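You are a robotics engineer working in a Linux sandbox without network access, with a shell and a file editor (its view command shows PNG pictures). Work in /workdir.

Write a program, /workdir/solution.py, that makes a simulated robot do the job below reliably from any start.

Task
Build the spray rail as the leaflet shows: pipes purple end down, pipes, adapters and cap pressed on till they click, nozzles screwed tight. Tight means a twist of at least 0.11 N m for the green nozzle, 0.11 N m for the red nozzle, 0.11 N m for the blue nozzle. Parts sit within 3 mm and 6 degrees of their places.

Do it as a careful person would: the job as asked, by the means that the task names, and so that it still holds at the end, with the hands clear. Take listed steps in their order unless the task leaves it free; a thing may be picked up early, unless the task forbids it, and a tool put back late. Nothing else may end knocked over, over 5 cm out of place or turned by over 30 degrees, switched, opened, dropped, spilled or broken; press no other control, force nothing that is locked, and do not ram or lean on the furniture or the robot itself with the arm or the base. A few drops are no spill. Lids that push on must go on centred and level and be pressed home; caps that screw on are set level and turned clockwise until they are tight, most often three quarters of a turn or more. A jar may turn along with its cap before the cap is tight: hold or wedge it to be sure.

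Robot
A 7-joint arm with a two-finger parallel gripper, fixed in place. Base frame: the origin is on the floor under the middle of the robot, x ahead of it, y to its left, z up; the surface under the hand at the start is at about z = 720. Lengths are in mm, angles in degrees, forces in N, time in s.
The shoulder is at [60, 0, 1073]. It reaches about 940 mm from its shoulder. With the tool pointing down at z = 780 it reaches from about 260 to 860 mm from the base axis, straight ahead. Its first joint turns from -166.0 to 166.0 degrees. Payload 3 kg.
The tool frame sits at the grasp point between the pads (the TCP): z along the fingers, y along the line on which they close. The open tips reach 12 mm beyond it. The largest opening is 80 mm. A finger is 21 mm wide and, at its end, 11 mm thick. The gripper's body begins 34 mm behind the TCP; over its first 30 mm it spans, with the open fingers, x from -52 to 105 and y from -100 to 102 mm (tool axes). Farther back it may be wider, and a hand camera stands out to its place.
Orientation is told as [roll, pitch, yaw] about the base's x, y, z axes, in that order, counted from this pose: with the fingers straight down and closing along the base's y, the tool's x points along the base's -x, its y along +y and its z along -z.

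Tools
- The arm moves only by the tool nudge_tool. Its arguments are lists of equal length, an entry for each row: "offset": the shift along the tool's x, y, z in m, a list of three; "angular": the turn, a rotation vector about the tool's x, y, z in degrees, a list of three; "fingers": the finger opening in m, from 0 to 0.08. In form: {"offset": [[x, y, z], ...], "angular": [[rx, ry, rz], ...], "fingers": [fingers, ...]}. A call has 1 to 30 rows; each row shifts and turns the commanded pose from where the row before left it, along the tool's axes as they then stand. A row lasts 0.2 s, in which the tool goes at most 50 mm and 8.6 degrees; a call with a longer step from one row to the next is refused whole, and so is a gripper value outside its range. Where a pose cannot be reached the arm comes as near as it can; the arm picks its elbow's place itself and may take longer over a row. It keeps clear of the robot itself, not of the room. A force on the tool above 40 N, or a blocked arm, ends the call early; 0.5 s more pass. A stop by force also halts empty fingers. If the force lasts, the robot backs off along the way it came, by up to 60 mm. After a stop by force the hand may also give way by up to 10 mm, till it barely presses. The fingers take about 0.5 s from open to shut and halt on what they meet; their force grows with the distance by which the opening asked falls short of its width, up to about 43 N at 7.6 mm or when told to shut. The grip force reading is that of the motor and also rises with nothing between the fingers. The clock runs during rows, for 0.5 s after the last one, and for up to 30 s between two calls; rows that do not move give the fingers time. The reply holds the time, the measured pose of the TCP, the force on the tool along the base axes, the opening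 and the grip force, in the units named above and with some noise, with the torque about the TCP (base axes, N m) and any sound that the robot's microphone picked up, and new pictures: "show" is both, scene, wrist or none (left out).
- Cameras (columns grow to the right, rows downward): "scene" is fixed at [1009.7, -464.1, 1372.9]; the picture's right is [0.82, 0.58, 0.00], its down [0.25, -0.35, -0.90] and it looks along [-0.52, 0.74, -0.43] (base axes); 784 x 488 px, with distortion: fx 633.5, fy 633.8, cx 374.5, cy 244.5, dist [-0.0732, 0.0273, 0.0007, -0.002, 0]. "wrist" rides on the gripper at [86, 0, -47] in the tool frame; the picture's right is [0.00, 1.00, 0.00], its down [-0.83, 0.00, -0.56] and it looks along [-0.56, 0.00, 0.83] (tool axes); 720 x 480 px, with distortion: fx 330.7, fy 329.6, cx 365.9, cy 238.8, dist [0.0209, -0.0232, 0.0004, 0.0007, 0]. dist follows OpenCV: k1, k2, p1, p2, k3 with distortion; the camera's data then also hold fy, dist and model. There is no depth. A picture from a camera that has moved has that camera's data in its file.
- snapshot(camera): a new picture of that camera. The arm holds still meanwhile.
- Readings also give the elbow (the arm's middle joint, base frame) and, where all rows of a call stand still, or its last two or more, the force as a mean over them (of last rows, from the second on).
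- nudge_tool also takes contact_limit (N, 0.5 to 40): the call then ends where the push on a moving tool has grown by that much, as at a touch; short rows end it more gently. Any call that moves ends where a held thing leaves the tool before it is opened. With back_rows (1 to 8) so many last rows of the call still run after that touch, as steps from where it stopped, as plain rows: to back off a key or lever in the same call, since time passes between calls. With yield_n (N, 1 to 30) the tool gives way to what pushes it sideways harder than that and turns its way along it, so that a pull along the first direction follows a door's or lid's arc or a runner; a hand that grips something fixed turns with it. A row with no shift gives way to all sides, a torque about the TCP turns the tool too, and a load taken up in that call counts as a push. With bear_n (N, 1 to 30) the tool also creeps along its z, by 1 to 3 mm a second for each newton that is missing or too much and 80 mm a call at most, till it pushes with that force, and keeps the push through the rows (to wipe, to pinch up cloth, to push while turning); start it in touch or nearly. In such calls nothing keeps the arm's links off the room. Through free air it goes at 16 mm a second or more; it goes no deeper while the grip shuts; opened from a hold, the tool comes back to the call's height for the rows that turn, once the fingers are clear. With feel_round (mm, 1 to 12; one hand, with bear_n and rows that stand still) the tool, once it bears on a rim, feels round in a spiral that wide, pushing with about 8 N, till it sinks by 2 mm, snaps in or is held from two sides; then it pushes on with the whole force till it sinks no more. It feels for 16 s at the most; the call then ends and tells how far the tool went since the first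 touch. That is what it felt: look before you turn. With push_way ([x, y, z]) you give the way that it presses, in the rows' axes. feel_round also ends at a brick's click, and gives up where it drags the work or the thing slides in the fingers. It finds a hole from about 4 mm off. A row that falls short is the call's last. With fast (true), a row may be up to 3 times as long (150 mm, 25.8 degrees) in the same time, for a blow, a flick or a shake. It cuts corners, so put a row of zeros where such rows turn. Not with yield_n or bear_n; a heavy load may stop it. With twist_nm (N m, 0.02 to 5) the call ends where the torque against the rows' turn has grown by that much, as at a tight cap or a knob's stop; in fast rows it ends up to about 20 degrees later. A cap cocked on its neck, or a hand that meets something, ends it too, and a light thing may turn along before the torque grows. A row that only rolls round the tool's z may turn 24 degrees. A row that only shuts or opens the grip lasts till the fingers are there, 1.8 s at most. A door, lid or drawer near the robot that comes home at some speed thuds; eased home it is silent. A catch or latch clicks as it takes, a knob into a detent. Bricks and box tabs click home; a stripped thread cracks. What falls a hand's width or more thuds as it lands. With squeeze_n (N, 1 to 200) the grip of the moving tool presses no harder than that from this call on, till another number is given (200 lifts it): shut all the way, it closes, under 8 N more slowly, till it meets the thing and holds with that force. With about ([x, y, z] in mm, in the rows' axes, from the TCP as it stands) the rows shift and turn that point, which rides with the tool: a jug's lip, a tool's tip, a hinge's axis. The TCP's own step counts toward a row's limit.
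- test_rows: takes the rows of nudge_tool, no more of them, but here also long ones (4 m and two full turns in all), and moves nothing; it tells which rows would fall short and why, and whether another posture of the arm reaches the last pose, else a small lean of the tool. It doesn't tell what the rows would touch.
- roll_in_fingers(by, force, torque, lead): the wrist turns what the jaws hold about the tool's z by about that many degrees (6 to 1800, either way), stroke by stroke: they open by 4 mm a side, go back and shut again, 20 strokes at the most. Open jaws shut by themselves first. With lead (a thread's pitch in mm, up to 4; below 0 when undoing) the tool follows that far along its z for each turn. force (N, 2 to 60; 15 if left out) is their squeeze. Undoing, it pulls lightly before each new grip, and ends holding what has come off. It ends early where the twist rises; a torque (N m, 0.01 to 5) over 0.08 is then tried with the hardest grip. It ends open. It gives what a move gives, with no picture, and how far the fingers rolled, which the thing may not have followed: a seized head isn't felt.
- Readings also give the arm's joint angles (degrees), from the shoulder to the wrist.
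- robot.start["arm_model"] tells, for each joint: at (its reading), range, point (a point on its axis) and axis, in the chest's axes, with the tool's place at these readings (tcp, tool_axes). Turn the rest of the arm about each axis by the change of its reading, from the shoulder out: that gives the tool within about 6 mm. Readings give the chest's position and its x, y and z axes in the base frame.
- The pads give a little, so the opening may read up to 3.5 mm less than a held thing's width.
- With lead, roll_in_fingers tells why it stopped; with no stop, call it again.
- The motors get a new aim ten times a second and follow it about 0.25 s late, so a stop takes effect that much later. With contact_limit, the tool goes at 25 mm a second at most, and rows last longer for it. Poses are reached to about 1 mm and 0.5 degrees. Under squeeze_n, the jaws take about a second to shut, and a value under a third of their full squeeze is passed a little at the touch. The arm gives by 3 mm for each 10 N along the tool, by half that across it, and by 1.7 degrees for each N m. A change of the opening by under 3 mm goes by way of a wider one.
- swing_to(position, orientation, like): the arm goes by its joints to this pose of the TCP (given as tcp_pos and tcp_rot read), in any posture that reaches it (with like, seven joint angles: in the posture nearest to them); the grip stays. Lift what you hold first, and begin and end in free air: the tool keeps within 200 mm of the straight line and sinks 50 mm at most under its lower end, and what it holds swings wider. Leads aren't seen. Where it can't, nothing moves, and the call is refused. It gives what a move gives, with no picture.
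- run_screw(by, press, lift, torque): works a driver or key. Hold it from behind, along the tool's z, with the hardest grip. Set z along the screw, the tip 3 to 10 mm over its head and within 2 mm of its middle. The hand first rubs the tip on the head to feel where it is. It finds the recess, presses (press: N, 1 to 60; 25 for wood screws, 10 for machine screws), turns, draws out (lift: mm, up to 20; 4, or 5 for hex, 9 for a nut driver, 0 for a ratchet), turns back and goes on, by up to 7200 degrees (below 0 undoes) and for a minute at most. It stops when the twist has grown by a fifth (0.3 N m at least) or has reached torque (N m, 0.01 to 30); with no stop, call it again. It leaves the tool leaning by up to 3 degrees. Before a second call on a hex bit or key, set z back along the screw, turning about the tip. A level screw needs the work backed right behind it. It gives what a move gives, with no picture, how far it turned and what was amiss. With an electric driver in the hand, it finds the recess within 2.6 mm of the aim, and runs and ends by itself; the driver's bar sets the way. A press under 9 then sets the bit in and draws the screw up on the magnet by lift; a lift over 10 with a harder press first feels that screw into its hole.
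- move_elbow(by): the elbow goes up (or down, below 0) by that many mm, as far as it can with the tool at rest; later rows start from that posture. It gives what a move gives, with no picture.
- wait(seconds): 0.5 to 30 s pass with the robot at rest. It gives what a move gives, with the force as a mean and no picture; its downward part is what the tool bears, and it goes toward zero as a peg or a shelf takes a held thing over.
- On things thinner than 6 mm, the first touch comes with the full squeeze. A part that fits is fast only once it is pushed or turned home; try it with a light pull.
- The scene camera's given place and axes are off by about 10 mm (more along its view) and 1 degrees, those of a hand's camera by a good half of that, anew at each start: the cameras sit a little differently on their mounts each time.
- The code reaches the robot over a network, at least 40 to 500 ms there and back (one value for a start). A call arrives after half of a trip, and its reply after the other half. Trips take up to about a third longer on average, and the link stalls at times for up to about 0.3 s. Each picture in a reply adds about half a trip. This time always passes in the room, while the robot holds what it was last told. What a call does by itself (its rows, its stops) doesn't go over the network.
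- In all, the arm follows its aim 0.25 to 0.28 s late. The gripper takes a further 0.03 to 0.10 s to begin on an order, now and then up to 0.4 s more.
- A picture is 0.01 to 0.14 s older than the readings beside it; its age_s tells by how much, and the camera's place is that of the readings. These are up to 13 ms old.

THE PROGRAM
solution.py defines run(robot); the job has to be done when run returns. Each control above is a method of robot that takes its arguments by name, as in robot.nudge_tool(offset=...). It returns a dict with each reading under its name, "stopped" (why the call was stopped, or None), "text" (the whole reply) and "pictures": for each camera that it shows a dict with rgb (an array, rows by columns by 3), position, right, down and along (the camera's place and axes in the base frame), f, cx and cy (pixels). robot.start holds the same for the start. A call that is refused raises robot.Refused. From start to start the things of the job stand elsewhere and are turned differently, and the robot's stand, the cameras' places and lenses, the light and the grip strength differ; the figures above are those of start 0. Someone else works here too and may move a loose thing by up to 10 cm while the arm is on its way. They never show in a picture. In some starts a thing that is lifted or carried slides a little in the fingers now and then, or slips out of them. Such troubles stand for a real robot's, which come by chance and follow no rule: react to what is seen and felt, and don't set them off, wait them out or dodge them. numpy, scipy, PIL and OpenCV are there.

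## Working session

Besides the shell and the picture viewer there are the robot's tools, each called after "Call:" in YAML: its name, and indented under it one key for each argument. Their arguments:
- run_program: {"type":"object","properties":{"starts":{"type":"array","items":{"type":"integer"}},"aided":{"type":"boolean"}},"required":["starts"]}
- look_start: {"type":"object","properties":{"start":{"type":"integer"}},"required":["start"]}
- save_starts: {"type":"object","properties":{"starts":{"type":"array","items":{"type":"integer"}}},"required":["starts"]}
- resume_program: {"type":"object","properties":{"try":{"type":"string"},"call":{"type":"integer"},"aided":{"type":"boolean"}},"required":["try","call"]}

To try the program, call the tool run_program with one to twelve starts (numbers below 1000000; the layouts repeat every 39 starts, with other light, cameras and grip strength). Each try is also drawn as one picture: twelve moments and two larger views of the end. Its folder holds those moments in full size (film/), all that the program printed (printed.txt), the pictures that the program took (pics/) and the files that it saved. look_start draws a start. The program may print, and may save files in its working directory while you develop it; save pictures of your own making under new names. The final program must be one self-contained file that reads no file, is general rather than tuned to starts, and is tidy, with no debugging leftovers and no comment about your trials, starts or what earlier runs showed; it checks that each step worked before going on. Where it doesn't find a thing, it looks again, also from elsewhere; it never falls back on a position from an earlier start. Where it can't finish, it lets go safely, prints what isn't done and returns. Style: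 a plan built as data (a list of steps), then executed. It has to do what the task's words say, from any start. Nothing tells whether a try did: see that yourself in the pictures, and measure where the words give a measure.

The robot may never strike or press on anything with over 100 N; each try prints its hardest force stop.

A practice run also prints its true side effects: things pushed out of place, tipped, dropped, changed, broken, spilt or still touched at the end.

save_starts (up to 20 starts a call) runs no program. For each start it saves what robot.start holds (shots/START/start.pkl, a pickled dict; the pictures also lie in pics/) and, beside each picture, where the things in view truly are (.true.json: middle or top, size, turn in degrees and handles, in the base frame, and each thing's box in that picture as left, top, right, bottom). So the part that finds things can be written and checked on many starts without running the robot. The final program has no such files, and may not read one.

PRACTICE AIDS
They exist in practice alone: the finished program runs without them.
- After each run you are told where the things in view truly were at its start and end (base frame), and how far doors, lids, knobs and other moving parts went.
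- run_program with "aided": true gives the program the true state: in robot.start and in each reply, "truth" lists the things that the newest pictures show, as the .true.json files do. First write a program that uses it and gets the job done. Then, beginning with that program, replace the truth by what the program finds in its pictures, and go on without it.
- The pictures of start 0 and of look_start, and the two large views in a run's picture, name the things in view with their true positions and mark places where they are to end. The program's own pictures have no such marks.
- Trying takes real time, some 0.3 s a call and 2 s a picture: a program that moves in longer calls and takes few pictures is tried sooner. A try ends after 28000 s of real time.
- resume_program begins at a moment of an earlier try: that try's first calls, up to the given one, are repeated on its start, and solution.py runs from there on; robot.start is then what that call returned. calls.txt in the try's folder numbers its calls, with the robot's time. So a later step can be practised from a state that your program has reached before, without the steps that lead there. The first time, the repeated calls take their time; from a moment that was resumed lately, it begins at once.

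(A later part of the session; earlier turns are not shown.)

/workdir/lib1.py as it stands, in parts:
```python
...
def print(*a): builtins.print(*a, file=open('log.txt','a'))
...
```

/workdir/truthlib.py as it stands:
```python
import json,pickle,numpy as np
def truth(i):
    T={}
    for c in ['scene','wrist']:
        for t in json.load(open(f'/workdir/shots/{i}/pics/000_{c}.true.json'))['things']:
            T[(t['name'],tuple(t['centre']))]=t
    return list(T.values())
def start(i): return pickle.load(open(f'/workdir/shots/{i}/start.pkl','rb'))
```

```bash
cd /workdir; cat src/k_arm.py src/l_scene.py; cat dev.py src/dev.py 2>/dev/null; cat devlib.py
```

```text
# ---------------------------------------------------------------- the arm

STILL = np.zeros((2, 3))


def poses_between(start, end, step):
    """Tool poses from one to another: round the shoulder rather than past it, easing in and out of long moves."""
    def polar(point, axes):
        heading, lean = heading_and_lean(point, axes)
        return np.r_[bearing(point - SHOULDER), np.linalg.norm((point - SHOULDER)[:2]), point[2], heading, lean]

    first, last = polar(*start), polar(*end)
    change = last - first
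    length = np.linalg.norm([np.radians(change[0]) * max(first[1], last[1]), change[1], change[2]])
    turning = abs(change[3]) + np.linalg.norm(change[4:])
    count = int(np.ceil(max(length / step, turning / 8, 1)))
    speeds = np.ones(count) if count < 3 or step < 10 else np.r_[0.5, np.ones(count - 1), 0.5]
    poses = []
    for share in np.cumsum(speeds) / speeds.sum():
        around, out, z, heading, *lean = first + share * change
        poses.append((at_height(SHOULDER + out * level(around), z), turn(lean) @ attitude(heading)))
    return poses


def rows_through(poses):
    """The shifts and turns, in tool axes, that lead from each pose to the next."""
    return [(axes.T @ (there - here), turn_vector(axes.T @ next_axes))
            for (here, axes), (there, next_axes) in zip(poses, poses[1:])]


class Arm:
    """Moves the tool to poses in the base frame and keeps the newest readings."""

    def __init__(self, robot):
        self.robot = robot
        self.opening = 80.0
        self.sounds = []
        self.read(robot.start)

    def read(self, reply):
        self.position = np.array(reply["tcp_pos"], float)
        self.axes = Rotation.from_euler("xyz", reply["tcp_rot"], degrees=True).as_matrix() @ TOOL_DOWN
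        self.force = np.array(reply["wrist_force"], float)
        self.twist = reply["moment"][2]
        self.gap = reply["finger_gap"]
        self.stopped = reply.get("stopped")
        self.fell_short = "out of reach" in reply["text"]
        self.sounds += [line for line in reply["text"].splitlines() if line.startswith("heard")]

    @property
    def pose(self):
        return self.position, self.axes

    def heard(self, *words):
        return any(word in sound for sound in self.sounds for word in words)

    def arguments(self, rows):
        shifts, turns = np.array(rows, float).transpose(1, 0, 2)
        return dict(offset=(shifts / 1000).tolist(), angular=turns.tolist(), fingers=[self.opening / 1000] * len(rows))

    def run_rows(self, rows, **options):
        """Rows are (shift, turn) in tool axes. Tells whether they ran to their end."""
        for first in range(0, len(rows), 30):
            self.read(self.robot.nudge_tool(**self.arguments(rows[first:first + 30]), **options))
            if self.stopped or self.fell_short:
                return False
        return True

    def set_fingers(self, opening, **options):
        self.opening = float(np.clip(opening, 0, 80))
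        self.run_rows([STILL] * 2, **options)

    def bear(self, force, rows, **options):
        """Pushes straight down with a force."""
        return self.run_rows([STILL] * rows, bear_n=force, push_way=(-UP @ self.axes).tolist(), **options)

    def move(self, position, axes=None, step=40.0, **options):
        poses = poses_between(self.pose, (position, self.axes if axes is None else axes), step)
        return self.run_rows(rows_through([self.pose] + poses), **options)

    def move_freely(self, position, axes=None, step=40.0):
        """A move through free air, which has to arrive."""
        for _ in range(3):
            if self.move(position, axes, step):
                return
            if self.stopped:
                raise Trouble(f"the arm was stopped on its way ({self.stopped})")
        if np.linalg.norm(self.position - position) > 8:
            raise Trouble("the arm could not reach a place")

    def settle(self, position, axes, tolerance=0.6):
        """Moves to a pose and corrects what the joints' friction leaves."""
        for _ in range(5):
            self.move_freely(position, axes, step=15)
            miss = position - self.position
            if np.linalg.norm(miss * [1, 1, 0.4]) < tolerance and np.linalg.norm(turn_vector(self.axes.T @ axes)) < 0.7:
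                break

    def can_reach(self, *stations):
        """Asks the robot whether it could go through these poses."""
        poses = [self.pose]
        for station in stations:
            leg = poses_between(poses[-1], station, 40)
            poses += leg[::-int(np.ceil(len(leg) / 9))][::-1]
        return "every row is in reach" in self.robot.test_rows(**self.arguments(rows_through(poses)))["text"]

    def picture(self):
        self.read(self.robot.wait(seconds=0.5))
        return View(self.robot.snapshot(camera="wrist")["pictures"]["wrist"], self.pose, self.gap)


# ---------------------------------------------------------------- keeping track of the bench

# Camera places for a survey: u, v, height over the table, heading from the rail's v, tilt from straight down.
SURVEY = [(-230, -290, 330, 0, 20), (-270, -30, 350, -70, 15), (-20, -120, 340, -50, 0), (0, -340, 300, 0, 45),
          (230, -290, 330, 10, 20), (280, -50, 350, 80, 15), (150, 80, 350, 160, 15), (-150, 80, 350, 160, 15),
          (-60, -120, 350, 90, 30), (0, -130, 280, 0, 30)]
LOOKING_Z = 1000.0


class Scene:
    """What is known of the bench and of each part, and the looking that keeps it true."""

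    def __init__(self, arm, parts):
        self.arm, self.parts = arm, parts
        self.calibration = None
        self.bench = None

    def look(self):
        view = self.arm.picture()
        return view.correct(*self.calibration) if self.calibration else view

    def look_from(self, camera, heading, tilt):
        """A wrist picture from as near to a viewpoint high over the work as the arm reaches."""
        outward = bearing(camera - SHOULDER)
        heading = outward + np.clip((heading - outward + 135) % 360 - 135, -90, 180)
        easy = at_height(SHOULDER + 480 * level(outward), camera[2])
        for share in np.linspace(0, 1, 21):
            position, axes = camera_pose(camera + share * (easy - camera), heading, tilt)
            position[2] = max(position[2], LOOKING_Z - 30 * (not any(part.fitted for part in self.parts)))
            if reach_margin(position, axes) > 5 and (not self.bench or room(position, axes, self.obstacles()) > 15):
                break
        if self.arm.position[2] < LOOKING_Z - 40:
            self.arm.move_freely(at_height(self.arm.position, LOOKING_Z))
        self.arm.move_freely(position, axes)
        return self.look()

    def survey_views(self, rail, shift=0.0):
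        return [self.look_from(rail.point(u + shift, v, TABLE_Z + height), rail.angle + 90 + heading, tilt)
                for u, v, height, heading, tilt in SURVEY]

    def find_rail_roughly(self):
        """Looks where the fixed camera shows the rail, and failing that all round."""
        score, rail = find_rail(View(self.arm.robot.start["pictures"]["scene"]))
        viewpoints = [(rail.point(0, -150, TABLE_Z + 350), rail.angle + 90)] if rail else []
        viewpoints += [(at_height(480 * level(angle), TABLE_Z + 350), angle) for angle in (60, 30, 0, -30, -60)]
        for camera, heading in viewpoints:
            view = self.look_from(camera, heading, 15)
            score, rail = find_rail(view)
            if score > 0.65:
                return view, rail
        raise Trouble("the rail is nowhere in view")

    def survey(self):
        """Calibrates the hand's camera, measures the bench and finds the parts."""
        first, rail = self.find_rail_roughly()
        views = [first] + self.survey_views(rail)
        matches = Matches(views)
        self.calibration = (matches.mount_error(), np.median([view.cast for view in views], 0))
        views = [view.correct(*self.calibration) for view in views]
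        self.bench = Bench(views, rail, matches.points(self.calibration[0]))
        self.search(views)
        if self.missing():
            self.search(self.survey_views(self.bench.rail, 70))

    def obstacles(self, *without):
        return self.bench.obstacles + self.part_obstacles(*without)

    def part_obstacles(self, *without):
        return [thing for part in self.parts if part.pose and part not in without for thing in part.obstacles()]

    def matcher(self, views, *without):
        return Matcher(views, self.bench.rail_body + self.part_obstacles(*without))

    def missing(self):
        return [part for part in self.parts if part.pose is None]

    def search(self, views):
        search(views, self.bench, self.missing(), self.part_obstacles())
        twins = [part for part in self.parts if part.paint == "charcoal" and part.pose and not part.fitted]
        if len(twins) == 2 and twins[0].lightness > twins[1].lightness:
            twins[0].pose, twins[1].pose = twins[1].pose, twins[0].pose
            twins[0].lightness, twins[1].lightness = twins[1].lightness, twins[0].lightness

    def find(self, part, near):
        """Looks for a part from three sides of where it was last, and then all over the bench."""
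        part.pose = None
        outward = bearing(near - SHOULDER)
        self.search([self.look_from(at_height(near, TABLE_Z + 330) - 110 * level(heading), heading, 12)
                     for heading in outward + np.array([-80, 40, 160])])
        for shift in (0, 70):
            if part.pose is None:
                self.search(self.survey_views(self.bench.rail, shift))

    def check(self, view):
        """Follows the loose parts that a view shows well. Tells whether all were where they had been."""
        gone = []
        for part in self.parts:
            if part.pose and not part.fitted:
                matcher = self.matcher([view], part)
                if any(seen.share > 0.7 and seen.scale > 0.8 for seen in matcher.sightings(part.shape, part.pose)):
                    pose = matcher.fit(part.shape, part.pose, rest_freedoms(part.pose, 3))
                    score = matcher.likeness(part.shape, pose)
                    if score < 0.14:
                        gone.append((part, part.pose.at(part.shape.height / 2)))
                    elif score > LIKELY and np.linalg.norm(view.position - pose.foot) < 260:
                        part.pose = pose
        for part, _ in gone:
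            part.pose = None
        for part, place in gone:
            if part.pose is None:
                self.find(part, place)
        return not gone



import builtins, pickle
def log(*a): builtins.print(*a, file=open('log.txt','a'))
_read = Arm.read
NCALL=[0]
def _rd(self, r):
    _read(self, r)
    extra = [l[:110] for l in r['text'].split('\n') if not l.startswith(('t:','tcp_','wrist_f','moment','finger_','joint','elbow','chest','mean'))]
    import sys
    f=sys._getframe(1); names=[]
    while f and len(names)<4:
        if f.f_code.co_name not in ('run_rows','_rd'): names.append(f.f_code.co_name)
        f=f.f_back
    log('t%.1f' % r['t'], '<'.join(names[:3]), r['tcp_pos'], r['tcp_rot'], 'F', r['wrist_force'], 'Mz', r['moment'][2], 'gap', r['finger_gap'], 'j7', r['joint angles'][6], extra if extra else '')
    return r
Arm.read = _rd
class Spy:
    def __init__(s, robot): s.r=robot; s.n=0; s.last=robot.start; s.truth=robot.start.get('truth')
    def __getattr__(s, k):
        v=getattr(s.r,k)
        if k in ('nudge_tool','wait'):
            def f(**kw):
                s.last=v(**kw); return s.last
            return f
        return v
    def snapshot(s, camera):
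        r=s.r.snapshot(camera=camera); s.n+=1; s.truth=r.get('truth')
        p=dict(r['pictures'][camera]); p['rgb']=cv2.imencode('.png',p['rgb'])[1]
        pickle.dump(dict(pic=p,truth=r.get('truth'),**{k:s.last[k] for k in ('tcp_pos','tcp_rot','finger_gap','t')}),open(f'v{s.n:03d}.pkl','wb')); log('   snap',s.n)
        return r
import glob,pickle,time,sys,os
for _f in sorted(glob.glob('/workdir/src/*.py')): exec(compile(open(_f).read(),_f,'exec'))
from truthlib import truth as truth0, start as start0
def loadview(f):
    d=pickle.load(open(f,'rb')); p=d['pic']; p['rgb']=cv2.imdecode(p['rgb'],1)
    v=View(p,(np.array(d['tcp_pos'],float),Rotation.from_euler('xyz',d['tcp_rot'],degrees=True).as_matrix()@TOOL_DOWN),d['finger_gap']); v.truth=d['truth']; return v
def loadviews(d,n=None): return [loadview(f) for f in sorted(glob.glob(d+'/v[0-9]*.pkl'))[:n]]
def mount(d,n=11):
    f=d+'/mount.npy'
    if not os.path.exists(f): np.save(f,Matches(loadviews(d,n)).mount_error())
    return np.load(f)
def calibrated(d,n=11): 
    e=mount(d); vs=loadviews(d,n); cast=np.median([v.cast for v in vs[:11]],0); return [v.correct(e,cast) for v in vs]
def grid(ims,n):
    ims=list(ims)
    while len(ims)%n: ims.append(ims[0]*0)
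    return np.vstack([np.hstack(ims[i:i+n]) for i in range(0,len(ims),n)])
def save(im,name='m'): cv2.imwrite(f'/workdir/v/{name}.png',np.ascontiguousarray(im[...,::-1]))
SETS=[f'/workdir/runs/013_start{i}' for i in (0,1,2,4,6,13,19,24)]
np.set_printoptions(suppress=True,linewidth=200,precision=2)
def lv(f):
    d=pickle.load(open(f,'rb'))
    return View(d['pictures']['wrist'],(np.array(d['tcp_pos'],float),Rotation.from_euler('xyz',d['tcp_rot'],degrees=True).as_matrix()@TOOL_DOWN),d['finger_gap'])
def overlay(v,shape,pose,size=300,half=None,dots=True):
    c=v.project(pose.at(shape.height/2)[None])[0]
    ax,eye=pose.facing(v.position); P,T=shape.outline(eye); px=v.project(pose.foot+P@ax.T)
    if half is None: half=np.abs(px-c).max()*1.35+4 if len(px) else 50
    k=size/(2*half); M=np.array([[k,0,size/2-k*c[0]],[0,k,size/2-k*c[1]]])
    im=cv2.warpAffine(v.rgb,M,(size,size),flags=cv2.INTER_CUBIC)
    if dots:
        for q in px@M[:,:2].T+M[:,2]: cv2.circle(im,tuple((q*8).round().astype(int)),9,(0,255,255),-1,cv2.LINE_AA,3)
    return im
def shape_of(n):
    if 'screen' in n: return SCREEN
    if 'cap' in n: return CAP
    if 'adapter' in n: return adapter(n.split()[0])
    if 'nozzle' in n: return nozzle(n.split()[0])
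    return pipe(dict(long=125,medium=100,short=75,stub=52)[n.split()[0]])
def bench_of(d,vs): return Bench(vs,Frame(*pickle.load(open(d+'/rail.pk','rb'))),np.load(d+'/pts.npy'))
def draw_obs(v,obs,im=None):
    im=v.rgb.copy() if im is None else im
    for o in obs:
        h=np.array(o.half)+[o.radius,o.radius,0]
        if h.max()>1000: continue
        for a in range(3):
            b,c=[i for i in range(3) if i!=a]
            for sb in(-1,1):
                for sc in(-1,1):
                    P=np.zeros((150,3)); P[:,a]=np.linspace(-h[a],h[a],150); P[:,b]=sb*h[b]; P[:,c]=sc*h[c]
                    P=o.middle+P@o.axes.T; P=P[P[:,2]>=719.9]
                    for q in v.project(P) if len(P) else []: 
                        if abs(q).max()<2000: cv2.circle(im,tuple(q.round().astype(int)),0,(255,0,0))
    return im
def all_parts():
    ch=adapter('charcoal')
    return [Part(n,ch if p=='charcoal' else shape_of(n),p) for n,p in [('long riser','purple'),('medium riser','purple'),('short riser','purple'),('stub pipe','purple'),('purple adapter','purple'),('black adapter','charcoal'),('grey adapter','charcoal'),('red nozzle','red'),('green nozzle','green'),('blue nozzle','blue')]+[('yellow screen','yellow')]*3+[('flush cap','white')]]
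```

```bash
cd /workdir; cat exp_head.py | head -120; ls runs | tail -40; cat truthlib.py
```

```text
S=np.array([[353.6,657.1],[417.2,593.5],[480.9,529.9],[544.5,466.2]])
def P(xy,z): return np.array([xy[0],xy[1],z],float)
def pick(a,xy,z,h,g,**kw):
    R=attitude(h)
    a.go(P(a.p,960)); a.go(P(xy,960),R,g=g); a.go(P(xy,z+25),R); a.fine(P(xy,z),R,step=10); a.wait(); a.snap(name=f'pre_{a.n}.pkl')
    a.grip(0,2,**kw); a.go(P(xy,960),R); a.wait(); a.snap(name=f'hand_{a.n}.pkl')
def over(a,k,z,h=135,d=(0,0)):
    R=attitude(h); a.go(P(S[k],960),R); a.go(P(S[k]+d,z+15),R); a.fine(P(S[k]+d,z),R,step=8)
def tr(a,keys=('red','purple','short')):
    t=a.snap(); print('     ',[ (q['name'][:3],q['centre'],q['yaw'],q['tilt']) for q in t['truth'] if any(k in q['name'] for k in keys)])
def mz(a,n=6):
    m=[a.r.wait(seconds=.5)['moment'][2] for i in range(n)]; print('   Mz %.3f sd %.3f'%(np.mean(m),np.std(m)))
002_start1
004_start0
005_start0
005_start17
006_start0
007_start0
008_start0
009_start0
010_start0
011_start0
012_start0
013_start0
013_start1
013_start13
013_start19
013_start2
013_start24
013_start4
013_start6
014_start0
import json,pickle,numpy as np
def truth(i):
    T={}
    for c in ['scene','wrist']:
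        for t in json.load(open(f'/workdir/shots/{i}/pics/000_{c}.true.json'))['things']:
            T[(t['name'],tuple(t['centre']))]=t
    return list(T.values())
def start(i): return pickle.load(open(f'/workdir/shots/{i}/start.pkl','rb'))
```

View /workdir/start0/pics/000_scene.png

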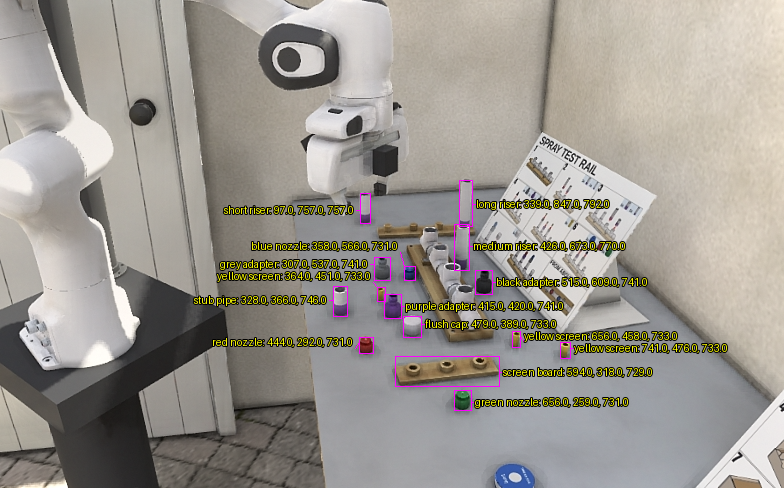

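```bash
cd /workdir; ls runs/007_start0 runs/012_start0 | head -60; for d in 007 008; do echo == $d; cut -c1-260 runs/${d}_start0/printed.txt | head -70; done
```

```text
runs/007_start0:
calls.txt
film
film.png
hand_1.pkl
hand_11.pkl
hand_3.pkl
hand_6.pkl
pics
pre_0.pkl
pre_10.pkl
pre_2.pkl
pre_5.pkl
printed.txt
snap05.pkl
snap08.pkl
snap09.pkl
snap10.pkl
snap13.pkl
snap14.pkl
solution.py

runs/012_start0:
calls.txt
film
film.png
log.txt
pics
printed.txt
snap01.pkl
snap02.pkl
snap03.pkl
snap04.pkl
snap05.pkl
snap06.pkl
snap07.pkl
snap08.pkl
snap09.pkl
snap10.pkl
snap11.pkl
snap12.pkl
snap13.pkl
snap14.pkl
snap15.pkl
snap16.pkl
snap17.pkl
snap18.pkl
snap19.pkl
snap20.pkl
snap21.pkl
snap22.pkl
snap23.pkl
snap24.pkl
snap25.pkl
snap26.pkl
solution.py
== 007
t55.9 start [546.4, 467.6, 873.4] [-0.2, 0.2, 45.1] F [0.3, 0.2, 0.2] M [0.0, 0.0, -0.01] gap 49.7 0.1 ['mean force: [0.11, -0.03, 0.08]']
== short
t57.3 go [546.4 467.6 960. ]  [544.4, 467.3, 960.6] [-0.1, 0.2, 45.1] F [-0.3, -0.3, -0.1] M [0.0, 0.01, 0.02] gap 49.7 0.0 
t60.8 go [ 97. 757. 960.]  [100.5, 757.2, 963.0] [0.0, 0.2, 89.9] F [0.7, 0.2, 1.2] M [0.0, 0.05, 0.01] gap 49.7 0.0 
t62.4 go [ 97. 757. 810.]  [94.6, 758.6, 811.8] [0.0, -0.3, 89.9] F [0.2, 0.4, 1.2] M [-0.02, 0.01, 0.02] gap 49.7 0.1 
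t64.2 go [ 97. 757. 785.]  [98.3, 757.0, 782.6] [-0.3, 0.1, 89.9] F [-0.2, 0.7, -0.8] M [-0.03, -0.03, -0.04] gap 49.7 0.1 ['mean force: [-0.25, 0.05, -0.18]']
t65.6 go [ 97. 757. 785.]  [96.9, 757.0, 784.5] [0.4, 0.0, 90.4] F [-0.7, 1.2, -0.4] M [0.0, 0.02, 0.02] gap 49.7 0.1 ['mean force: [-0.24, -0.13, 0.12]']
t66.9 go [ 97. 757. 785.]  [96.6, 756.0, 784.5] [0.0, -0.3, 89.9] F [-0.2, 0.5, 0.5] M [0.01, 0.0, 0.01] gap 49.7 0.0 ['mean force: [0.01, -0.06, 0.39]']
t68.3 go [ 97. 757. 785.]  [96.9, 757.6, 785.0] [-0.3, 0.1, 89.9] F [0.0, -0.2, -0.1] M [0.03, 0.01, 0.0] gap 49.7 0.1 ['mean force: [-0.19, -0.15, -0.07]']
t69.6 wait [96.9, 757.6, 785.0] [-0.3, 0.1, 89.9] F [0.8, 0.1, -0.4] M [0.01, 0.01, -0.01] gap 49.7 0.1 ['mean force: [-0.12, 0.22, 0.32]']
snap 1
t71.4 grip  [96.9, 757.6, 784.9] [-0.2, 0.1, 89.9] F [-0.3, -0.4, -0.6] M [0.0, 0.0, -0.01] gap 25.2 43.4 ['mean force: [0.13, 0.0, 0.02]']
t73.1 go [ 97. 757. 960.]  [99.7, 759.1, 958.6] [0.1, 0.2, 89.9] F [0.2, 0.4, -0.8] M [0.02, -0.01, 0.02] gap 25.2 42.7 
t74.4 wait [99.7, 759.3, 958.6] [0.1, 0.2, 89.9] F [-0.2, 0.1, -1.1] M [0.0, 0.04, 0.01] gap 25.2 43.1 ['mean force: [0.09, 0.0, -0.32]']
snap 2
t77.4 go [417.2 593.5 960. ]  [412.3, 595.0, 959.9] [0.0, 0.2, 135.0] F [-0.3, 1.0, 0.5] M [-0.06, -0.05, -0.04] gap 25.2 42.7 
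t78.8 go [417.2 593.5 882. ]  [418.6, 594.0, 886.2] [-0.1, -0.2, 134.8] F [0.4, -0.6, -0.8] M [0.01, 0.02, 0.0] gap 25.2 42.8 
t80.6 go [417.2 593.5 867. ]  [415.9, 591.4, 865.4] [-0.1, -0.2, 135.3] F [0.1, 0.3, 0.8] M [0.0, 0.01, 0.0] gap 25.2 43.1 ['mean force: [0.0, -0.04, -0.37]']
t82.0 go [417.2 593.5 867. ]  [418.4, 594.4, 865.9] [0.1, 0.2, 134.9] F [-0.3, -0.6, -0.9] M [0.02, 0.01, 0.01] gap 25.2 42.7 ['mean force: [0.37, 0.1, -0.28]']
t83.3 go [417.2 593.5 867. ]  [418.1, 591.9, 867.4] [0.1, 0.2, 134.8] F [0.9, -0.3, -0.8] M [0.05, -0.01, 0.02] gap 25.2 42.6 ['mean force: [-0.1, -0.08, -0.09]']
t84.8 go [417.2 593.5 867. ]  [416.8, 593.4, 867.2] [0.0, -0.3, 135.3] F [0.7, -0.4, -0.1] M [0.01, -0.02, 0.04] gap 25.2 42.8 ['mean force: [-0.15, 0.19, -0.5]']
t88.6 go [416.8 593.4 837.2] {'contact_limit': 6} [416.5, 594.3, 843.1] [-0.1, -0.3, 135.3] F [-0.3, 2.2, 0.8] M [-0.08, -0.04, -0.03] gap 25.2 42.8 ['heard: snap', "stopped in row 15: the force on the tool changed by as much as was asked; the commanded pose n
t90.5 still {'bear_n': 15} [416.6, 594.4, 843.1] [-0.1, -0.3, 135.3] F [-3.9, -2.2, 16.4] M [-0.18, 0.08, -0.03] gap 25.2 42.9 ['mean force: [-3.8, -2.06, 13.57]']
t92.1 grip  [416.5, 594.4, 843.0] [-0.1, -0.3, 135.3] F [0.3, 0.7, -0.6] M [0.01, 0.0, 0.01] gap 50.2 0.0 ['mean force: [-0.02, 0.29, 0.22]']
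== adapter
t93.5 go [416.5 594.4 960. ]  [417.7, 595.3, 949.8] [-0.2, -0.3, 135.3] F [0.9, 0.3, -0.8] M [-0.03, 0.03, 0.01] gap 50.2 0.0 
t95.4 go [415. 420. 960.]  [413.9, 420.7, 964.0] [0.1, 0.1, 134.9] F [0.2, 0.3, 0.4] M [-0.05, 0.0, -0.02] gap 55.0 0.1 
t97.4 go [415. 420. 762.]  [415.0, 419.2, 762.8] [0.2, 0.1, 134.9] F [-0.1, 0.8, 0.1] M [0.01, -0.06, 0.0] gap 55.0 0.0 
t99.2 go [415. 420. 737.]  [414.9, 418.9, 734.5] [-0.2, -0.1, 135.3] F [0.3, -0.3, -0.6] M [0.0, 0.01, -0.02] gap 55.0 0.2 ['mean force: [0.05, 0.14, -0.21]']
t100.6 go [415. 420. 737.]  [415.9, 419.8, 737.3] [-0.2, -0.1, 134.8] F [-0.1, 0.0, -0.5] M [0.0, -0.01, 0.0] gap 55.0 0.1 ['mean force: [-0.21, -0.23, 0.23]']
t102.0 go [415. 420. 737.]  [415.4, 420.6, 738.8] [0.2, 0.1, 135.1] F [0.4, -0.5, -0.5] M [-0.01, 0.01, 0.03] gap 55.0 0.0 ['mean force: [-0.27, 0.11, 0.0]']
t103.3 go [415. 420. 737.]  [414.3, 419.6, 736.3] [0.2, 0.1, 135.1] F [0.5, -0.9, 0.0] M [0.01, -0.04, 0.0] gap 55.0 0.0 ['mean force: [0.33, -0.12, -0.17]']
t104.6 wait [414.3, 419.7, 736.4] [0.2, 0.1, 135.1] F [-0.4, -0.6, -0.4] M [0.02, -0.05, 0.02] gap 55.0 0.2 ['mean force: [-0.08, -0.17, 0.13]']
snap 3
t106.4 grip  [414.3, 419.7, 736.3] [0.2, 0.1, 135.1] F [-1.2, 0.1, -1.1] M [0.02, 0.01, 0.05] gap 32.2 42.8 ['mean force: [-0.06, 0.08, -0.04]']
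t108.4 go [415. 420. 960.]  [413.9, 420.0, 958.8] [-0.1, -0.2, 134.8] F [1.5, 0.6, -1.2] M [-0.03, 0.05, -0.03] gap 32.2 43.1 
t109.7 wait [413.9, 420.3, 958.8] [-0.2, -0.2, 134.8] F [0.7, -0.2, -0.2] M [-0.02, -0.01, -0.03] gap 32.2 42.9 ['mean force: [-0.13, 0.18, 0.01]']
snap 4
t111.8 go [417.2 593.5 960. ]  [416.7, 594.5, 960.8] [0.1, -0.1, 135.2] F [-1.1, -0.5, 0.3] M [0.05, 0.0, 0.01] gap 32.2 42.7 
t113.2 go [417.2 593.5 890. ]  [417.3, 589.1, 890.5] [0.0, 0.4, 134.7] F [-0.7, 0.4, -0.2] M [0.02, -0.02, 0.02] gap 32.2 43.1 
t114.9 go [417.2 593.5 875. ]  [417.9, 594.3, 874.3] [-0.1, -0.1, 135.2] F [-0.4, 0.1, -0.1] M [0.0, 0.02, 0.02] gap 32.2 43.1 ['mean force: [0.12, 0.2, -0.08]']
t116.3 go [417.2 593.5 875. ]  [417.9, 594.3, 874.3] [-0.1, -0.1, 135.2] F [0.0, -0.1, 0.3] M [0.0, 0.04, 0.02] gap 32.2 43.1 ['mean force: [0.18, -0.01, 0.02]']
t117.7 go [417.2 593.5 875. ]  [417.2, 593.6, 875.3] [-0.1, -0.1, 134.7] F [-0.4, -0.1, 0.2] M [0.0, -0.01, -0.02] gap 32.2 43.1 ['mean force: [-0.12, -0.05, -0.21]']
t119.0 go [417.2 593.5 875. ]  [417.0, 593.5, 875.2] [0.2, 0.1, 135.1] F [0.1, 0.7, 0.9] M [0.0, 0.01, -0.04] gap 32.2 42.8 ['mean force: [0.16, 0.01, -0.05]']
t121.2 go [417.  593.5 845.2] {'contact_limit': 6} [417.3, 594.4, 867.1] [0.3, 0.1, 135.1] F [-0.7, 0.3, 0.2] M [0.0, -0.03, 0.01] gap 32.2 42.6 ["stopped in row 7: the force on the tool changed by as much as was asked; the commanded pose now lies on the row's
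t123.2 still {'bear_n': 15} [416.7, 594.4, 855.2] [0.2, 0.1, 135.1] F [-2.9, -3.8, 11.4] M [-0.04, 0.0, -0.02] gap 32.2 43.0 ['mean force: [-1.68, -1.75, 6.87]']
t124.5 wait [416.7, 594.4, 855.2] [0.2, 0.1, 135.1] F [-2.8, -3.7, 11.4] M [-0.13, 0.04, 0.04] gap 32.2 43.0 ['mean force: [-2.74, -3.68, 11.36]']
snap 5
t126.5 grip  [416.7, 594.3, 855.1] [0.3, 0.1, 135.1] F [0.6, 0.3, 0.2] M [0.02, -0.01, 0.0] gap 55.3 0.1 ['mean force: [0.22, 0.04, -0.15]']
== screen
t127.9 go [416.7 594.3 960. ]  [419.5, 592.8, 951.9] [0.3, 0.1, 135.1] F [0.3, -0.3, 0.3] M [0.03, -0.01, 0.01] gap 55.3 0.0 
t129.6 go [364. 451. 960.]  [362.2, 454.1, 960.6] [-0.2, 0.1, 135.0] F [0.7, -0.6, 0.7] M [0.01, -0.02, 0.0] gap 36.3 0.1 
t131.4 go [364. 451. 774.]  [358.3, 447.5, 775.6] [0.1, -0.3, 135.0] F [-0.6, -0.8, 0.2] M [0.03, -0.03, 0.0] gap 36.3 0.1 
t133.2 go [364. 451. 749.]  [368.4, 453.0, 748.8] [0.1, 0.2, 135.0] F [0.4, -0.5, 0.2] M [0.05, 0.01, 0.01] gap 36.3 0.1 ['mean force: [-0.02, 0.25, 0.0]']
t134.7 go [364. 451. 749.]  [364.0, 450.8, 749.2] [0.0, -0.2, 135.0] F [0.6, 0.1, -0.2] M [-0.03, 0.01, -0.02] gap 36.3 0.0 ['mean force: [-0.61, 0.11, 0.3]']
t136.0 wait [363.9, 450.7, 749.1] [0.0, -0.2, 135.0] F [0.9, 0.0, -0.4] M [0.01, 0.01, 0.01] gap 36.3 0.0 ['mean force: [0.27, 0.25, -0.19]']
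snap 6
t139.0 grip {'squeeze_n': 15} [364.0, 450.7, 749.1] [0.0, -0.2, 135.0] F [0.5, -0.1, 0.1] M [0.03, 0.01, 0.0] gap 14.4 12.7 ['mean force: [0.15, -0.17, 0.12]']
t141.0 go [364. 451. 960.]  [361.4, 448.9, 958.6] [-0.1, 0.2, 135.0] F [-0.9, 0.0, 0.1] M [0.0, -0.03, 0.02] gap 14.4 12.5 
t142.3 wait [362.2, 449.6, 959.0] [-0.1, 0.2, 135.0] F [-0.1, 0.2, 0.6] M [0.02, 0.03, -0.01] gap 14.4 13.0 ['mean force: [-0.3, 0.2, -0.03]']
snap 7
t144.3 go [417.2 593.5 960. ]  [417.9, 594.4, 960.7] [0.3, -0.2, 134.9] F [0.5, 0.2, 0.1] M [-0.01, 0.01, -0.01] gap 14.4 13.2 
t145.2 go [417.2 593.5 924. ]  [418.7, 594.6, 924.7] [-0.1, 0.0, 134.9] F [-0.7, -0.2, 0.2] M [0.01, -0.06, -0.03] gap 14.4 12.8 
t146.8 go [417.2 593.5 909. ]  [417.1, 592.9, 907.6] [-0.1, -0.1, 134.9] F [-1.2, 1.3, 0.5] M [0.01, 0.02, 0.0] gap 14.4 12.9 ['mean force: [-0.35, 0.54, 0.06]']
t148.2 go [417.2 593.5 909. ]  [416.5, 593.8, 908.6] [-0.1, 0.4, 135.4] F [-0.4, -0.6, 0.2] M [0.0, -0.02, 0.02] gap 14.4 12.9 ['mean force: [0.16, 0.03, -0.07]']
t149.6 go [417.2 593.5 909. ]  [417.0, 593.4, 908.9] [-0.1, -0.1, 134.9] F [0.6, -1.1, -0.2] M [-0.01, 0.02, 0.01] gap 14.4 12.7 ['mean force: [-0.09, 0.42, 0.34]']
snap 8
t152.8 go [417.  593.4 882.9] {'contact_limit': 2} [417.1, 593.6, 893.4] [-0.1, -0.1, 134.9] F [0.5, -0.4, 0.8] M [-0.06, 0.02, 0.03] gap 14.4 12.5 ["stopped in row 10: the force on the tool changed by as much as was asked; the commanded pose now lies on the r
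t154.1 wait [417.2, 593.6, 893.4] [-0.1, -0.1, 134.9] F [-0.8, -0.2, -0.4] M [0.0, -0.02, -0.02] gap 14.4 12.6 ['mean force: [-0.12, -0.28, 0.12]']
snap 9
== 008
```

```bash
cd /workdir; for d in 010 011 012; do echo == $d; cut -c1-230 runs/${d}_start0/printed.txt | head -36; done; python - <<'E'
from truthlib import *
for t in truth(0): print(t)
E
```

```text
== 010
== 011
== 012
{'name': 'yellow screen', 'centre': [656.0, 458.0, 733.0], 'size': [16.0, 16.0, 26.0], 'yaw': -30.0, 'tilt': 0, 'foot_top_z': [720.0, 746.0], 'box': [523, 250, 540, 269]}
{'name': 'yellow screen', 'centre': [364.0, 451.0, 733.0], 'size': [16.0, 16.0, 26.0], 'yaw': 51.0, 'tilt': 0, 'foot_top_z': [720.0, 746.0], 'box': [597, -18, 630, -6]}
{'name': 'yellow screen', 'centre': [741.0, 476.0, 733.0], 'size': [16.0, 16.0, 26.0], 'yaw': -130.0, 'tilt': 0, 'foot_top_z': [720.0, 746.0], 'box': [520, 296, 537, 314]}
{'name': 'long riser', 'centre': [339.0, 847.0, 792.0], 'size': [27.0, 27.0, 125.0], 'yaw': -50.0, 'tilt': 0, 'foot_top_z': [730.0, 855.0]}
{'name': 'short riser', 'centre': [97.0, 757.0, 757.0], 'size': [27.0, 27.0, 75.0], 'yaw': 99.0, 'tilt': 0, 'foot_top_z': [720.0, 795.0]}
{'name': 'medium riser', 'centre': [426.0, 673.0, 770.0], 'size': [27.0, 27.0, 100.0], 'yaw': -76.0, 'tilt': 0, 'foot_top_z': [720.0, 820.0]}
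{'name': 'stub pipe', 'centre': [328.0, 366.0, 746.0], 'size': [27.0, 27.0, 52.0], 'yaw': -171.0, 'tilt': 0, 'foot_top_z': [720.0, 772.0]}
{'name': 'black adapter', 'centre': [515.0, 609.0, 741.0], 'size': [33.0, 33.0, 42.0], 'yaw': -25.0, 'tilt': 0, 'foot_top_z': [720.0, 762.0], 'box': [677, 140, 732, 173]}
{'name': 'purple adapter', 'centre': [415.0, 420.0, 741.0], 'size': [33.0, 33.0, 42.0], 'yaw': 105.0, 'tilt': 0, 'foot_top_z': [720.0, 762.0], 'box': [533, 29, 584, 71]}
{'name': 'grey adapter', 'centre': [307.0, 537.0, 741.0], 'size': [33.0, 33.0, 42.0], 'yaw': 112.0, 'tilt': 0, 'foot_top_z': [720.0, 762.0]}
{'name': 'green nozzle', 'centre': [656.0, 259.0, 731.0], 'size': [25.0, 25.0, 23.0], 'yaw': 88.0, 'tilt': 0, 'foot_top_z': [720.0, 743.0], 'box': [370, 246, 389, 269]}
{'name': 'red nozzle', 'centre': [444.0, 292.0, 731.0], 'size': [25.0, 25.0, 23.0], 'yaw': 46.0, 'tilt': 0, 'foot_top_z': [720.0, 743.0], 'box': [403, 70, 430, 99]}
{'name': 'blue nozzle', 'centre': [358.0, 566.0, 731.0], 'size': [25.0, 25.0, 23.0], 'yaw': 107.0, 'tilt': 0, 'foot_top_z': [720.0, 743.0], 'box': [712, -10, 735, 2]}
{'name': 'flush cap', 'centre': [479.0, 389.0, 733.0], 'size': [33.0, 33.0, 27.0], 'yaw': -48.0, 'tilt': 0, 'foot_top_z': [720.0, 747.0], 'box': [489, 101, 531, 141]}
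{'name': 'screen board', 'centre': [594.0, 318.0, 729.0], 'size': [44.0, 170.0, 18.0], 'yaw': -45.0, 'tilt': 0, 'foot_top_z': [720.0, 738.0], 'box': [368, 156, 482, 264]}
```

```bash
cd /workdir; sed -n 70,100p runs/007_start0/printed.txt | cut -c1-420; for d in 009 010 ; do echo == $d; ls runs/${d}_start0 | head -8 | tr '\n' ' '; cut -c1-330 runs/${d}_start0/log.txt | head -30; done
```

```text
snap 9
t155.6 grip  [417.0, 594.0, 893.5] [-0.1, -0.1, 134.9] F [0.4, -1.1, -0.4] M [0.01, 0.04, -0.02] gap 35.6 0.0 ['mean force: [0.23, 0.06, 0.01]']
t156.6 go [417.  594.  913.5]  [418.8, 594.0, 913.5] [0.1, -0.1, 134.9] F [0.0, -0.5, 0.0] M [-0.03, -0.01, 0.02] gap 35.6 0.1 
t157.9 wait [419.1, 594.4, 912.5] [0.2, -0.2, 134.9] F [0.0, 0.3, -0.8] M [0.0, 0.0, 0.0] gap 35.6 0.1 ['mean force: [-0.2, 0.12, 0.1]']
snap 10
== nozzle
t159.5 go [419.1 594.4 960. ]  [418.6, 592.7, 960.0] [0.2, -0.2, 134.9] F [-0.3, 0.6, -0.2] M [0.02, 0.03, 0.02] gap 35.6 0.0 
t162.8 go [444. 292. 960.]  [443.4, 291.9, 958.6] [0.1, -0.2, 45.0] F [-0.5, 0.8, -1.2] M [-0.03, 0.03, -0.05] gap 45.5 0.1 
t164.6 go [444.  292.  759.5]  [445.0, 291.2, 760.4] [0.1, -0.1, 45.0] F [0.2, 0.5, 0.4] M [-0.02, 0.02, 0.04] gap 45.5 0.0 
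t166.4 go [444.  292.  734.5]  [442.5, 293.0, 734.9] [-0.2, 0.2, 45.0] F [-0.4, -0.1, -0.2] M [0.02, 0.03, 0.02] gap 45.5 0.1 ['mean force: [0.14, 0.11, -0.45]']
t167.8 go [444.  292.  734.5]  [443.4, 291.3, 734.7] [-0.2, 0.2, 45.0] F [0.2, 0.2, -0.7] M [0.0, 0.0, 0.0] gap 45.5 0.1 ['mean force: [-0.06, -0.11, 0.05]']
t169.1 go [444.  292.  734.5]  [443.7, 292.7, 734.8] [0.2, -0.4, 45.0] F [0.1, -0.3, 0.1] M [-0.04, 0.0, -0.01] gap 45.5 0.0 ['mean force: [-0.22, -0.03, -0.05]']
t170.5 go [444.  292.  734.5]  [443.7, 292.6, 733.9] [-0.2, 0.2, 45.0] F [-0.5, 0.1, -0.1] M [-0.01, -0.01, 0.0] gap 45.5 0.1 ['mean force: [0.2, 0.04, -0.63]']
t171.8 wait [443.7, 292.7, 733.9] [-0.2, 0.2, 45.0] F [0.6, 0.1, -1.2] M [0.01, -0.01, -0.01] gap 45.5 0.1 ['mean force: [-0.2, -0.03, -0.02]']
snap 11
t173.6 grip {'squeeze_n': 200} [443.7, 292.7, 733.9] [-0.2, 0.2, 45.0] F [-0.3, -0.7, 0.8] M [0.0, 0.02, 0.02] gap 23.9 42.5 ['mean force: [0.17, -0.18, -0.08]']
t175.5 go [444. 292. 960.]  [442.8, 289.9, 962.1] [0.2, -0.1, 45.0] F [1.2, 0.2, -0.6] M [0.03, -0.01, 0.03] gap 23.9 42.8 
t176.8 wait [442.9, 289.8, 962.0] [0.3, -0.2, 45.0] F [0.5, 1.0, 0.3] M [0.01, 0.02, -0.01] gap 23.9 43.1 ['mean force: [0.25, -0.01, -0.03]']
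snap 12
t180.5 go [417.2 593.5 960. ]  [418.5, 592.5, 957.2] [0.0, 0.2, 134.8] F [0.1, -0.2, -0.3] M [0.0, 0.02, 0.02] gap 23.9 43.1 
t181.7 go [417.2 593.5 911.5]  [418.9, 594.4, 909.9] [0.0, 0.2, 135.2] F [-0.4, 0.3, 0.0] M [0.0, -0.02, 0.0] gap 23.9 42.9 
t183.3 go [417.2 593.5 896.5]  [416.2, 592.9, 897.8] [0.4, -0.4, 135.2] F [0.5, 0.7, 0.5] M [-0.02, 0.01, 0.02] gap 23.9 43.1 ['mean force: [-0.14, 0.04, -0.22]']
t184.6 go [417.2 593.5 896.5]  [416.7, 593.8, 897.0] [0.0, 0.2, 134.7] F [0.2, 0.4, 0.5] M [0.01, -0.02, 0.04] gap 23.9 42.9 ['mean force: [0.2, -0.24, -0.03]']
t186.0 go [417.2 593.5 896.5]  [416.5, 594.0, 895.5] [0.0, -0.1, 135.1] F [0.0, 0.1, 0.6] M [-0.02, -0.02, 0.0] gap 23.9 42.9 ['mean force: [-0.09, -0.1, 0.0]']
t187.4 go [417.2 593.5 896.5]  [417.3, 594.3, 897.9] [0.0, -0.1, 135.1] F [0.1, -0.8, 0.1] M [0.01, 0.01, 0.02] gap 23.9 43.1 ['mean force: [0.28, -0.26, -0.1]']
snap 13
t189.9 go [417.3 594.3 872.9] {'contact_limit': 3} [417.5, 594.4, 889.1] [0.2, -0.1, 135.1] F [-3.5, -1.4, 1.2] M [-0.11, 0.09, -0.01] gap 23.9 42.7 ["stopped in row 7: the force on the tool changed by as much as was asked; the commanded pose now lies on the row's line, as far along as the tool got"]
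t191.2 wait [417.5, 594.3, 889.1] [0.2, -0.2, 135.1] F [-3.2, -0.4, 0.5] M [-0.07, 0.14, -0.01] gap 23.9 42.8 ['mean force: [-3.15, -1.04, 0.56]']
snap 14
== 009
calls.txt film film.png log.txt pics printed.txt snap01.pkl snap02.pkl t191.4 start [416.5, 592.7, 959.6] [-0.3, 0.0, 169.6] F [0.6, 0.2, 0.4] M [0.02, 0.02, 0.01] gap 23.8 43.1 
t192.6 go [417.2 593.5 905. ]  [415.2, 596.2, 904.6] [0.2, -0.1, -179.6] F [-0.3, -0.3, 0.5] M [0.01, 0.01, 0.02] gap 23.8 42.8 
t194.4 go [417.2 593.8 897. ]  [418.2, 592.4, 897.7] [0.0, 0.3, 179.8] F [0.2, 0.1, 0.8] M [-0.01, 0.04, -0.01] gap 23.8 42.7 ['mean force: [-0.01, 0.04, -0.02]']
t195.8 go [417.2 593.8 897. ]  [418.6, 593.8, 896.8] [0.0, -0.2, -179.8] F [-0.3, 0.3, 0.4] M [-0.01, 0.01, 0.03] gap 23.8 43.2 ['mean force: [0.24, -0.01, 0.08]']
t197.1 go [417.2 593.8 897. ]  [417.1, 594.2, 896.7] [0.0, -0.2, -179.8] F [-0.8, 0.1, -0.3] M [-0.03, -0.03, 0.0] gap 23.8 43.3 ['mean force: [-0.29, -0.26, -0.41]']
t198.5 go [417.2 593.8 897. ]  [416.9, 592.6, 896.7] [-0.3, 0.2, 179.7] F [-0.3, -0.3, 0.2] M [-0.02, -0.01, -0.06] gap 23.8 42.7 ['mean force: [0.0, 0.14, 0.12]']
t200.7 go [416.9 592.6 871.7] {'contact_limit': 3} [416.2, 593.4, 888.5] [-0.3, 0.1, 179.8] F [-0.5, 2.6, 0.1] M [0.03, 0.01, 0.02] gap 23.8 42.8 ["stopped in row 7: the force on the tool changed by as much as was asked; the commanded pose now lies on the row's line, as far along as the tool got"]
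t202.5 still {'bear_n': 5} [416.1, 593.8, 883.9] [-0.5, 0.1, 179.8] F [-2.0, 0.4, 5.6] M [0.05, 0.1, 0.01] gap 23.8 43.4 ['mean force: [-1.64, 1.69, 2.64]']
snap 1
t211.0 roll [418.0, 591.2, 881.0] [-0.1, -0.4, -0.1] F [0.3, 0.2, 0.1] M [-0.02, 0.02, 0.0] gap 38.1 0.0 ['mean force: [-0.04, 0.79, 0.23]', 'fingers rolled: 180.0', 'strokes: 2']
[55.9, 37.3, 3.5, 93.2, -3.2, 49.4, 60.9]
snap 2
[([417.0, 594.0, 857.0], 104.0, 2), ([417.0, 593.0, 882.0], 1.0, 2)]
t229.0 roll [416.6, 593.5, 881.0] [0.1, -0.1, 0.0] F [0.6, -0.5, -0.2] M [0.01, -0.04, 0.01] gap 38.5 0.1 ['mean force: [-0.06, 0.1, -0.05]', 'fingers rolled: 180.0', 'strokes: 2']
[55.0, 37.6, 4.7, 92.8, -3.7, 49.6, 61.2]
snap 3
[([417.0, 594.0, 857.0], 104.0, 1), ([417.0, 594.0, 882.0], -178.0, 1)]
t246.9 roll [416.5, 594.0, 880.6] [0.4, -0.1, -0.1] F [0.1, 0.4, -0.1] M [0.03, -0.03, 0.01] gap 38.5 0.1 ['mean force: [-0.2, 0.16, 0.17]', 'fingers rolled: 180.0', 'strokes: 2']
[54.4, 37.6, 5.4, 93.0, -4.2, 49.2, 61.6]
snap 4
[([417.0, 594.0, 856.0], 104.0, 0), ([417.0, 594.0, 881.0], 1.0, 0)]
t264.6 roll [417.4, 593.7, 879.3] [0.3, 0.1, 0.1] F [-0.1, -0.3, 0.5] M [-0.02, 0.0, -0.03] gap 38.5 0.0 ['mean force: [-0.08, 0.23, 0.11]', 'fingers rolled: 180.0', 'strokes: 2']
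[53.9, 37.9, 6.0, 92.8, -4.6, 49.4, 61.5]
snap 5
[([417.0, 594.0, 856.0], 103.0, 1), ([418.0, 594.0, 880.0], -178.0, 1)]
t282.4 roll [417.1, 593.6, 878.0] [0.4, -0.2, 0.1] F [0.8, -0.4, -0.4] M [-0.03, -0.03, 0.04] gap 38.5 0.0 ['mean force: [-0.04, 0.09, -0.12]', 'fingers rolled: 180.0', 'strokes: 2']
[53.7, 37.8, 6.2, 93.1, -5.0, 48.9, 61.8]
snap 6
[([417.0, 594.0, 856.0], 103.0, 1), ([417.0, 594.0, 879.0], 2.0, 1)]
t300.1 roll [417.1, 593.8, 877.6] [-0.1, -0.4, 0.1] F [-0.3, -0.6, -0.2] M [-0.01, 0.02, -0.03] gap 38.5 0.1 ['mean force: [-0.03, 0.11, 0.33]', 'fingers rolled: 180.0', 'strokes: 2']
== 010
calls.txt film film.png log.txt pics printed.txt snap01.pkl snap02.pkl t298.9 start [417.0, 594.6, 877.8] [-0.3, 0.1, -0.5] F [0.3, 0.2, 0.2] M [0.0, 0.0, -0.01] gap 38.6 0.1 ['mean force: [0.05, -0.04, 0.02]', 'fingers rolled: 180.0', 'strokes: 2']
t300.3 go [417.2 593.8 881. ]  [417.2, 593.3, 881.2] [-0.1, -0.3, 0.0] F [0.0, 0.2, 0.5] M [0.02, -0.04, 0.0] gap 39.3 0.0 ['mean force: [-0.12, 0.09, 0.12]']
t301.6 go [417.2 593.8 881. ]  [417.3, 594.3, 881.6] [0.1, 0.4, 0.0] F [1.1, -0.3, -0.5] M [0.01, -0.01, -0.01] gap 39.3 0.0 ['mean force: [0.09, 0.02, -0.1]']
t303.0 go [417.2 593.8 881. ]  [417.7, 594.0, 881.6] [-0.1, -0.3, 0.0] F [-0.1, 0.4, -0.2] M [0.02, -0.03, -0.04] gap 39.3 0.0 ['mean force: [0.05, 0.27, 0.14]']
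t304.4 go [417.2 593.8 881. ]  [415.7, 593.8, 879.9] [0.3, 0.0, 0.0] F [-0.6, -0.1, 0.5] M [0.03, 0.0, -0.02] gap 39.3 0.1 ['mean force: [-0.06, -0.35, -0.3]']
   Mz 0.000 sd 0.015
t315.7 grip  [415.7, 593.9, 879.9] [0.3, 0.0, 0.0] F [0.1, 0.5, -0.1] M [-0.03, -0.01, 0.01] gap 24.0 42.9 ['mean force: [0.27, -0.03, 0.26]']
   Mz -0.005 sd 0.014
t327.2 turn  [415.8, 594.3, 879.9] [0.2, 0.0, -8.8] F [0.5, -0.9, 2.6] M [-0.01, 0.0, 0.09] gap 24.0 42.8 
   Mz 0.024 sd 0.026
snap 1
[('sho', [417.0, 594.0, 816.0], 144.0, 0), ('pur', [417.0, 594.0, 856.0], 104.0, 0), ('red', [417.0, 594.0, 878.0], 172.0, 0)]
t339.2 turn  [415.8, 594.1, 880.0] [0.5, 0.1, -17.8] F [-0.5, 2.2, -2.1] M [0.05, -0.05, 0.05] gap 24.0 42.8 
   Mz 0.049 sd 0.013
snap 2
[('sho', [417.0, 594.0, 816.0], 144.0, 0), ('pur', [417.0, 594.0, 856.0], 99.0, 0), ('red', [417.0, 594.0, 878.0], 163.0, 0)]
t351.2 turn  [415.8, 594.3, 880.3] [0.3, 0.1, -26.8] F [2.8, 4.2, -1.2] M [0.14, -0.19, 0.11] gap 24.0 43.2 
   Mz 0.045 sd 0.022
snap 3
[('sho', [417.0, 594.0, 816.0], 144.0, 0), ('pur', [417.0, 594.0, 857.0], 91.0, 0), ('red', [417.0, 594.0, 879.0], 154.0, 0)]
t363.1 turn  [416.1, 594.5, 880.4] [0.3, 0.3, -35.8] F [0.4, 4.5, 1.2] M [0.15, -0.03, 0.07] gap 23.7 42.8 
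   Mz 0.050 sd 0.011
snap 4
[('sho', [417.0, 594.0, 816.0], 144.0, 0), ('pur', [417.0, 594.0, 856.0], 83.0, 0), ('red', [417.0, 594.0, 879.0], 145.0, 0)]
t375.0 turn  [416.2, 594.5, 880.4] [0.4, 0.5, -44.7] F [1.1, 3.8, 0.6] M [0.12, -0.03, 0.1] gap 23.7 42.6 
   Mz 0.066 sd 0.014
snap 5
[('sho', [417.0, 594.0, 816.0], 144.0, 0), ('pur', [417.0, 594.0, 856.0], 74.0, 1), ('red', [417.0, 594.0, 879.0], 136.0, 1)]
t386.9 turn  [416.3, 594.7, 880.3] [0.3, 0.4, -53.8] F [1.2, 3.4, 0.0] M [0.21, -0.06, 0.04] gap 23.7 43.3 
   Mz 0.060 sd 0.023
```

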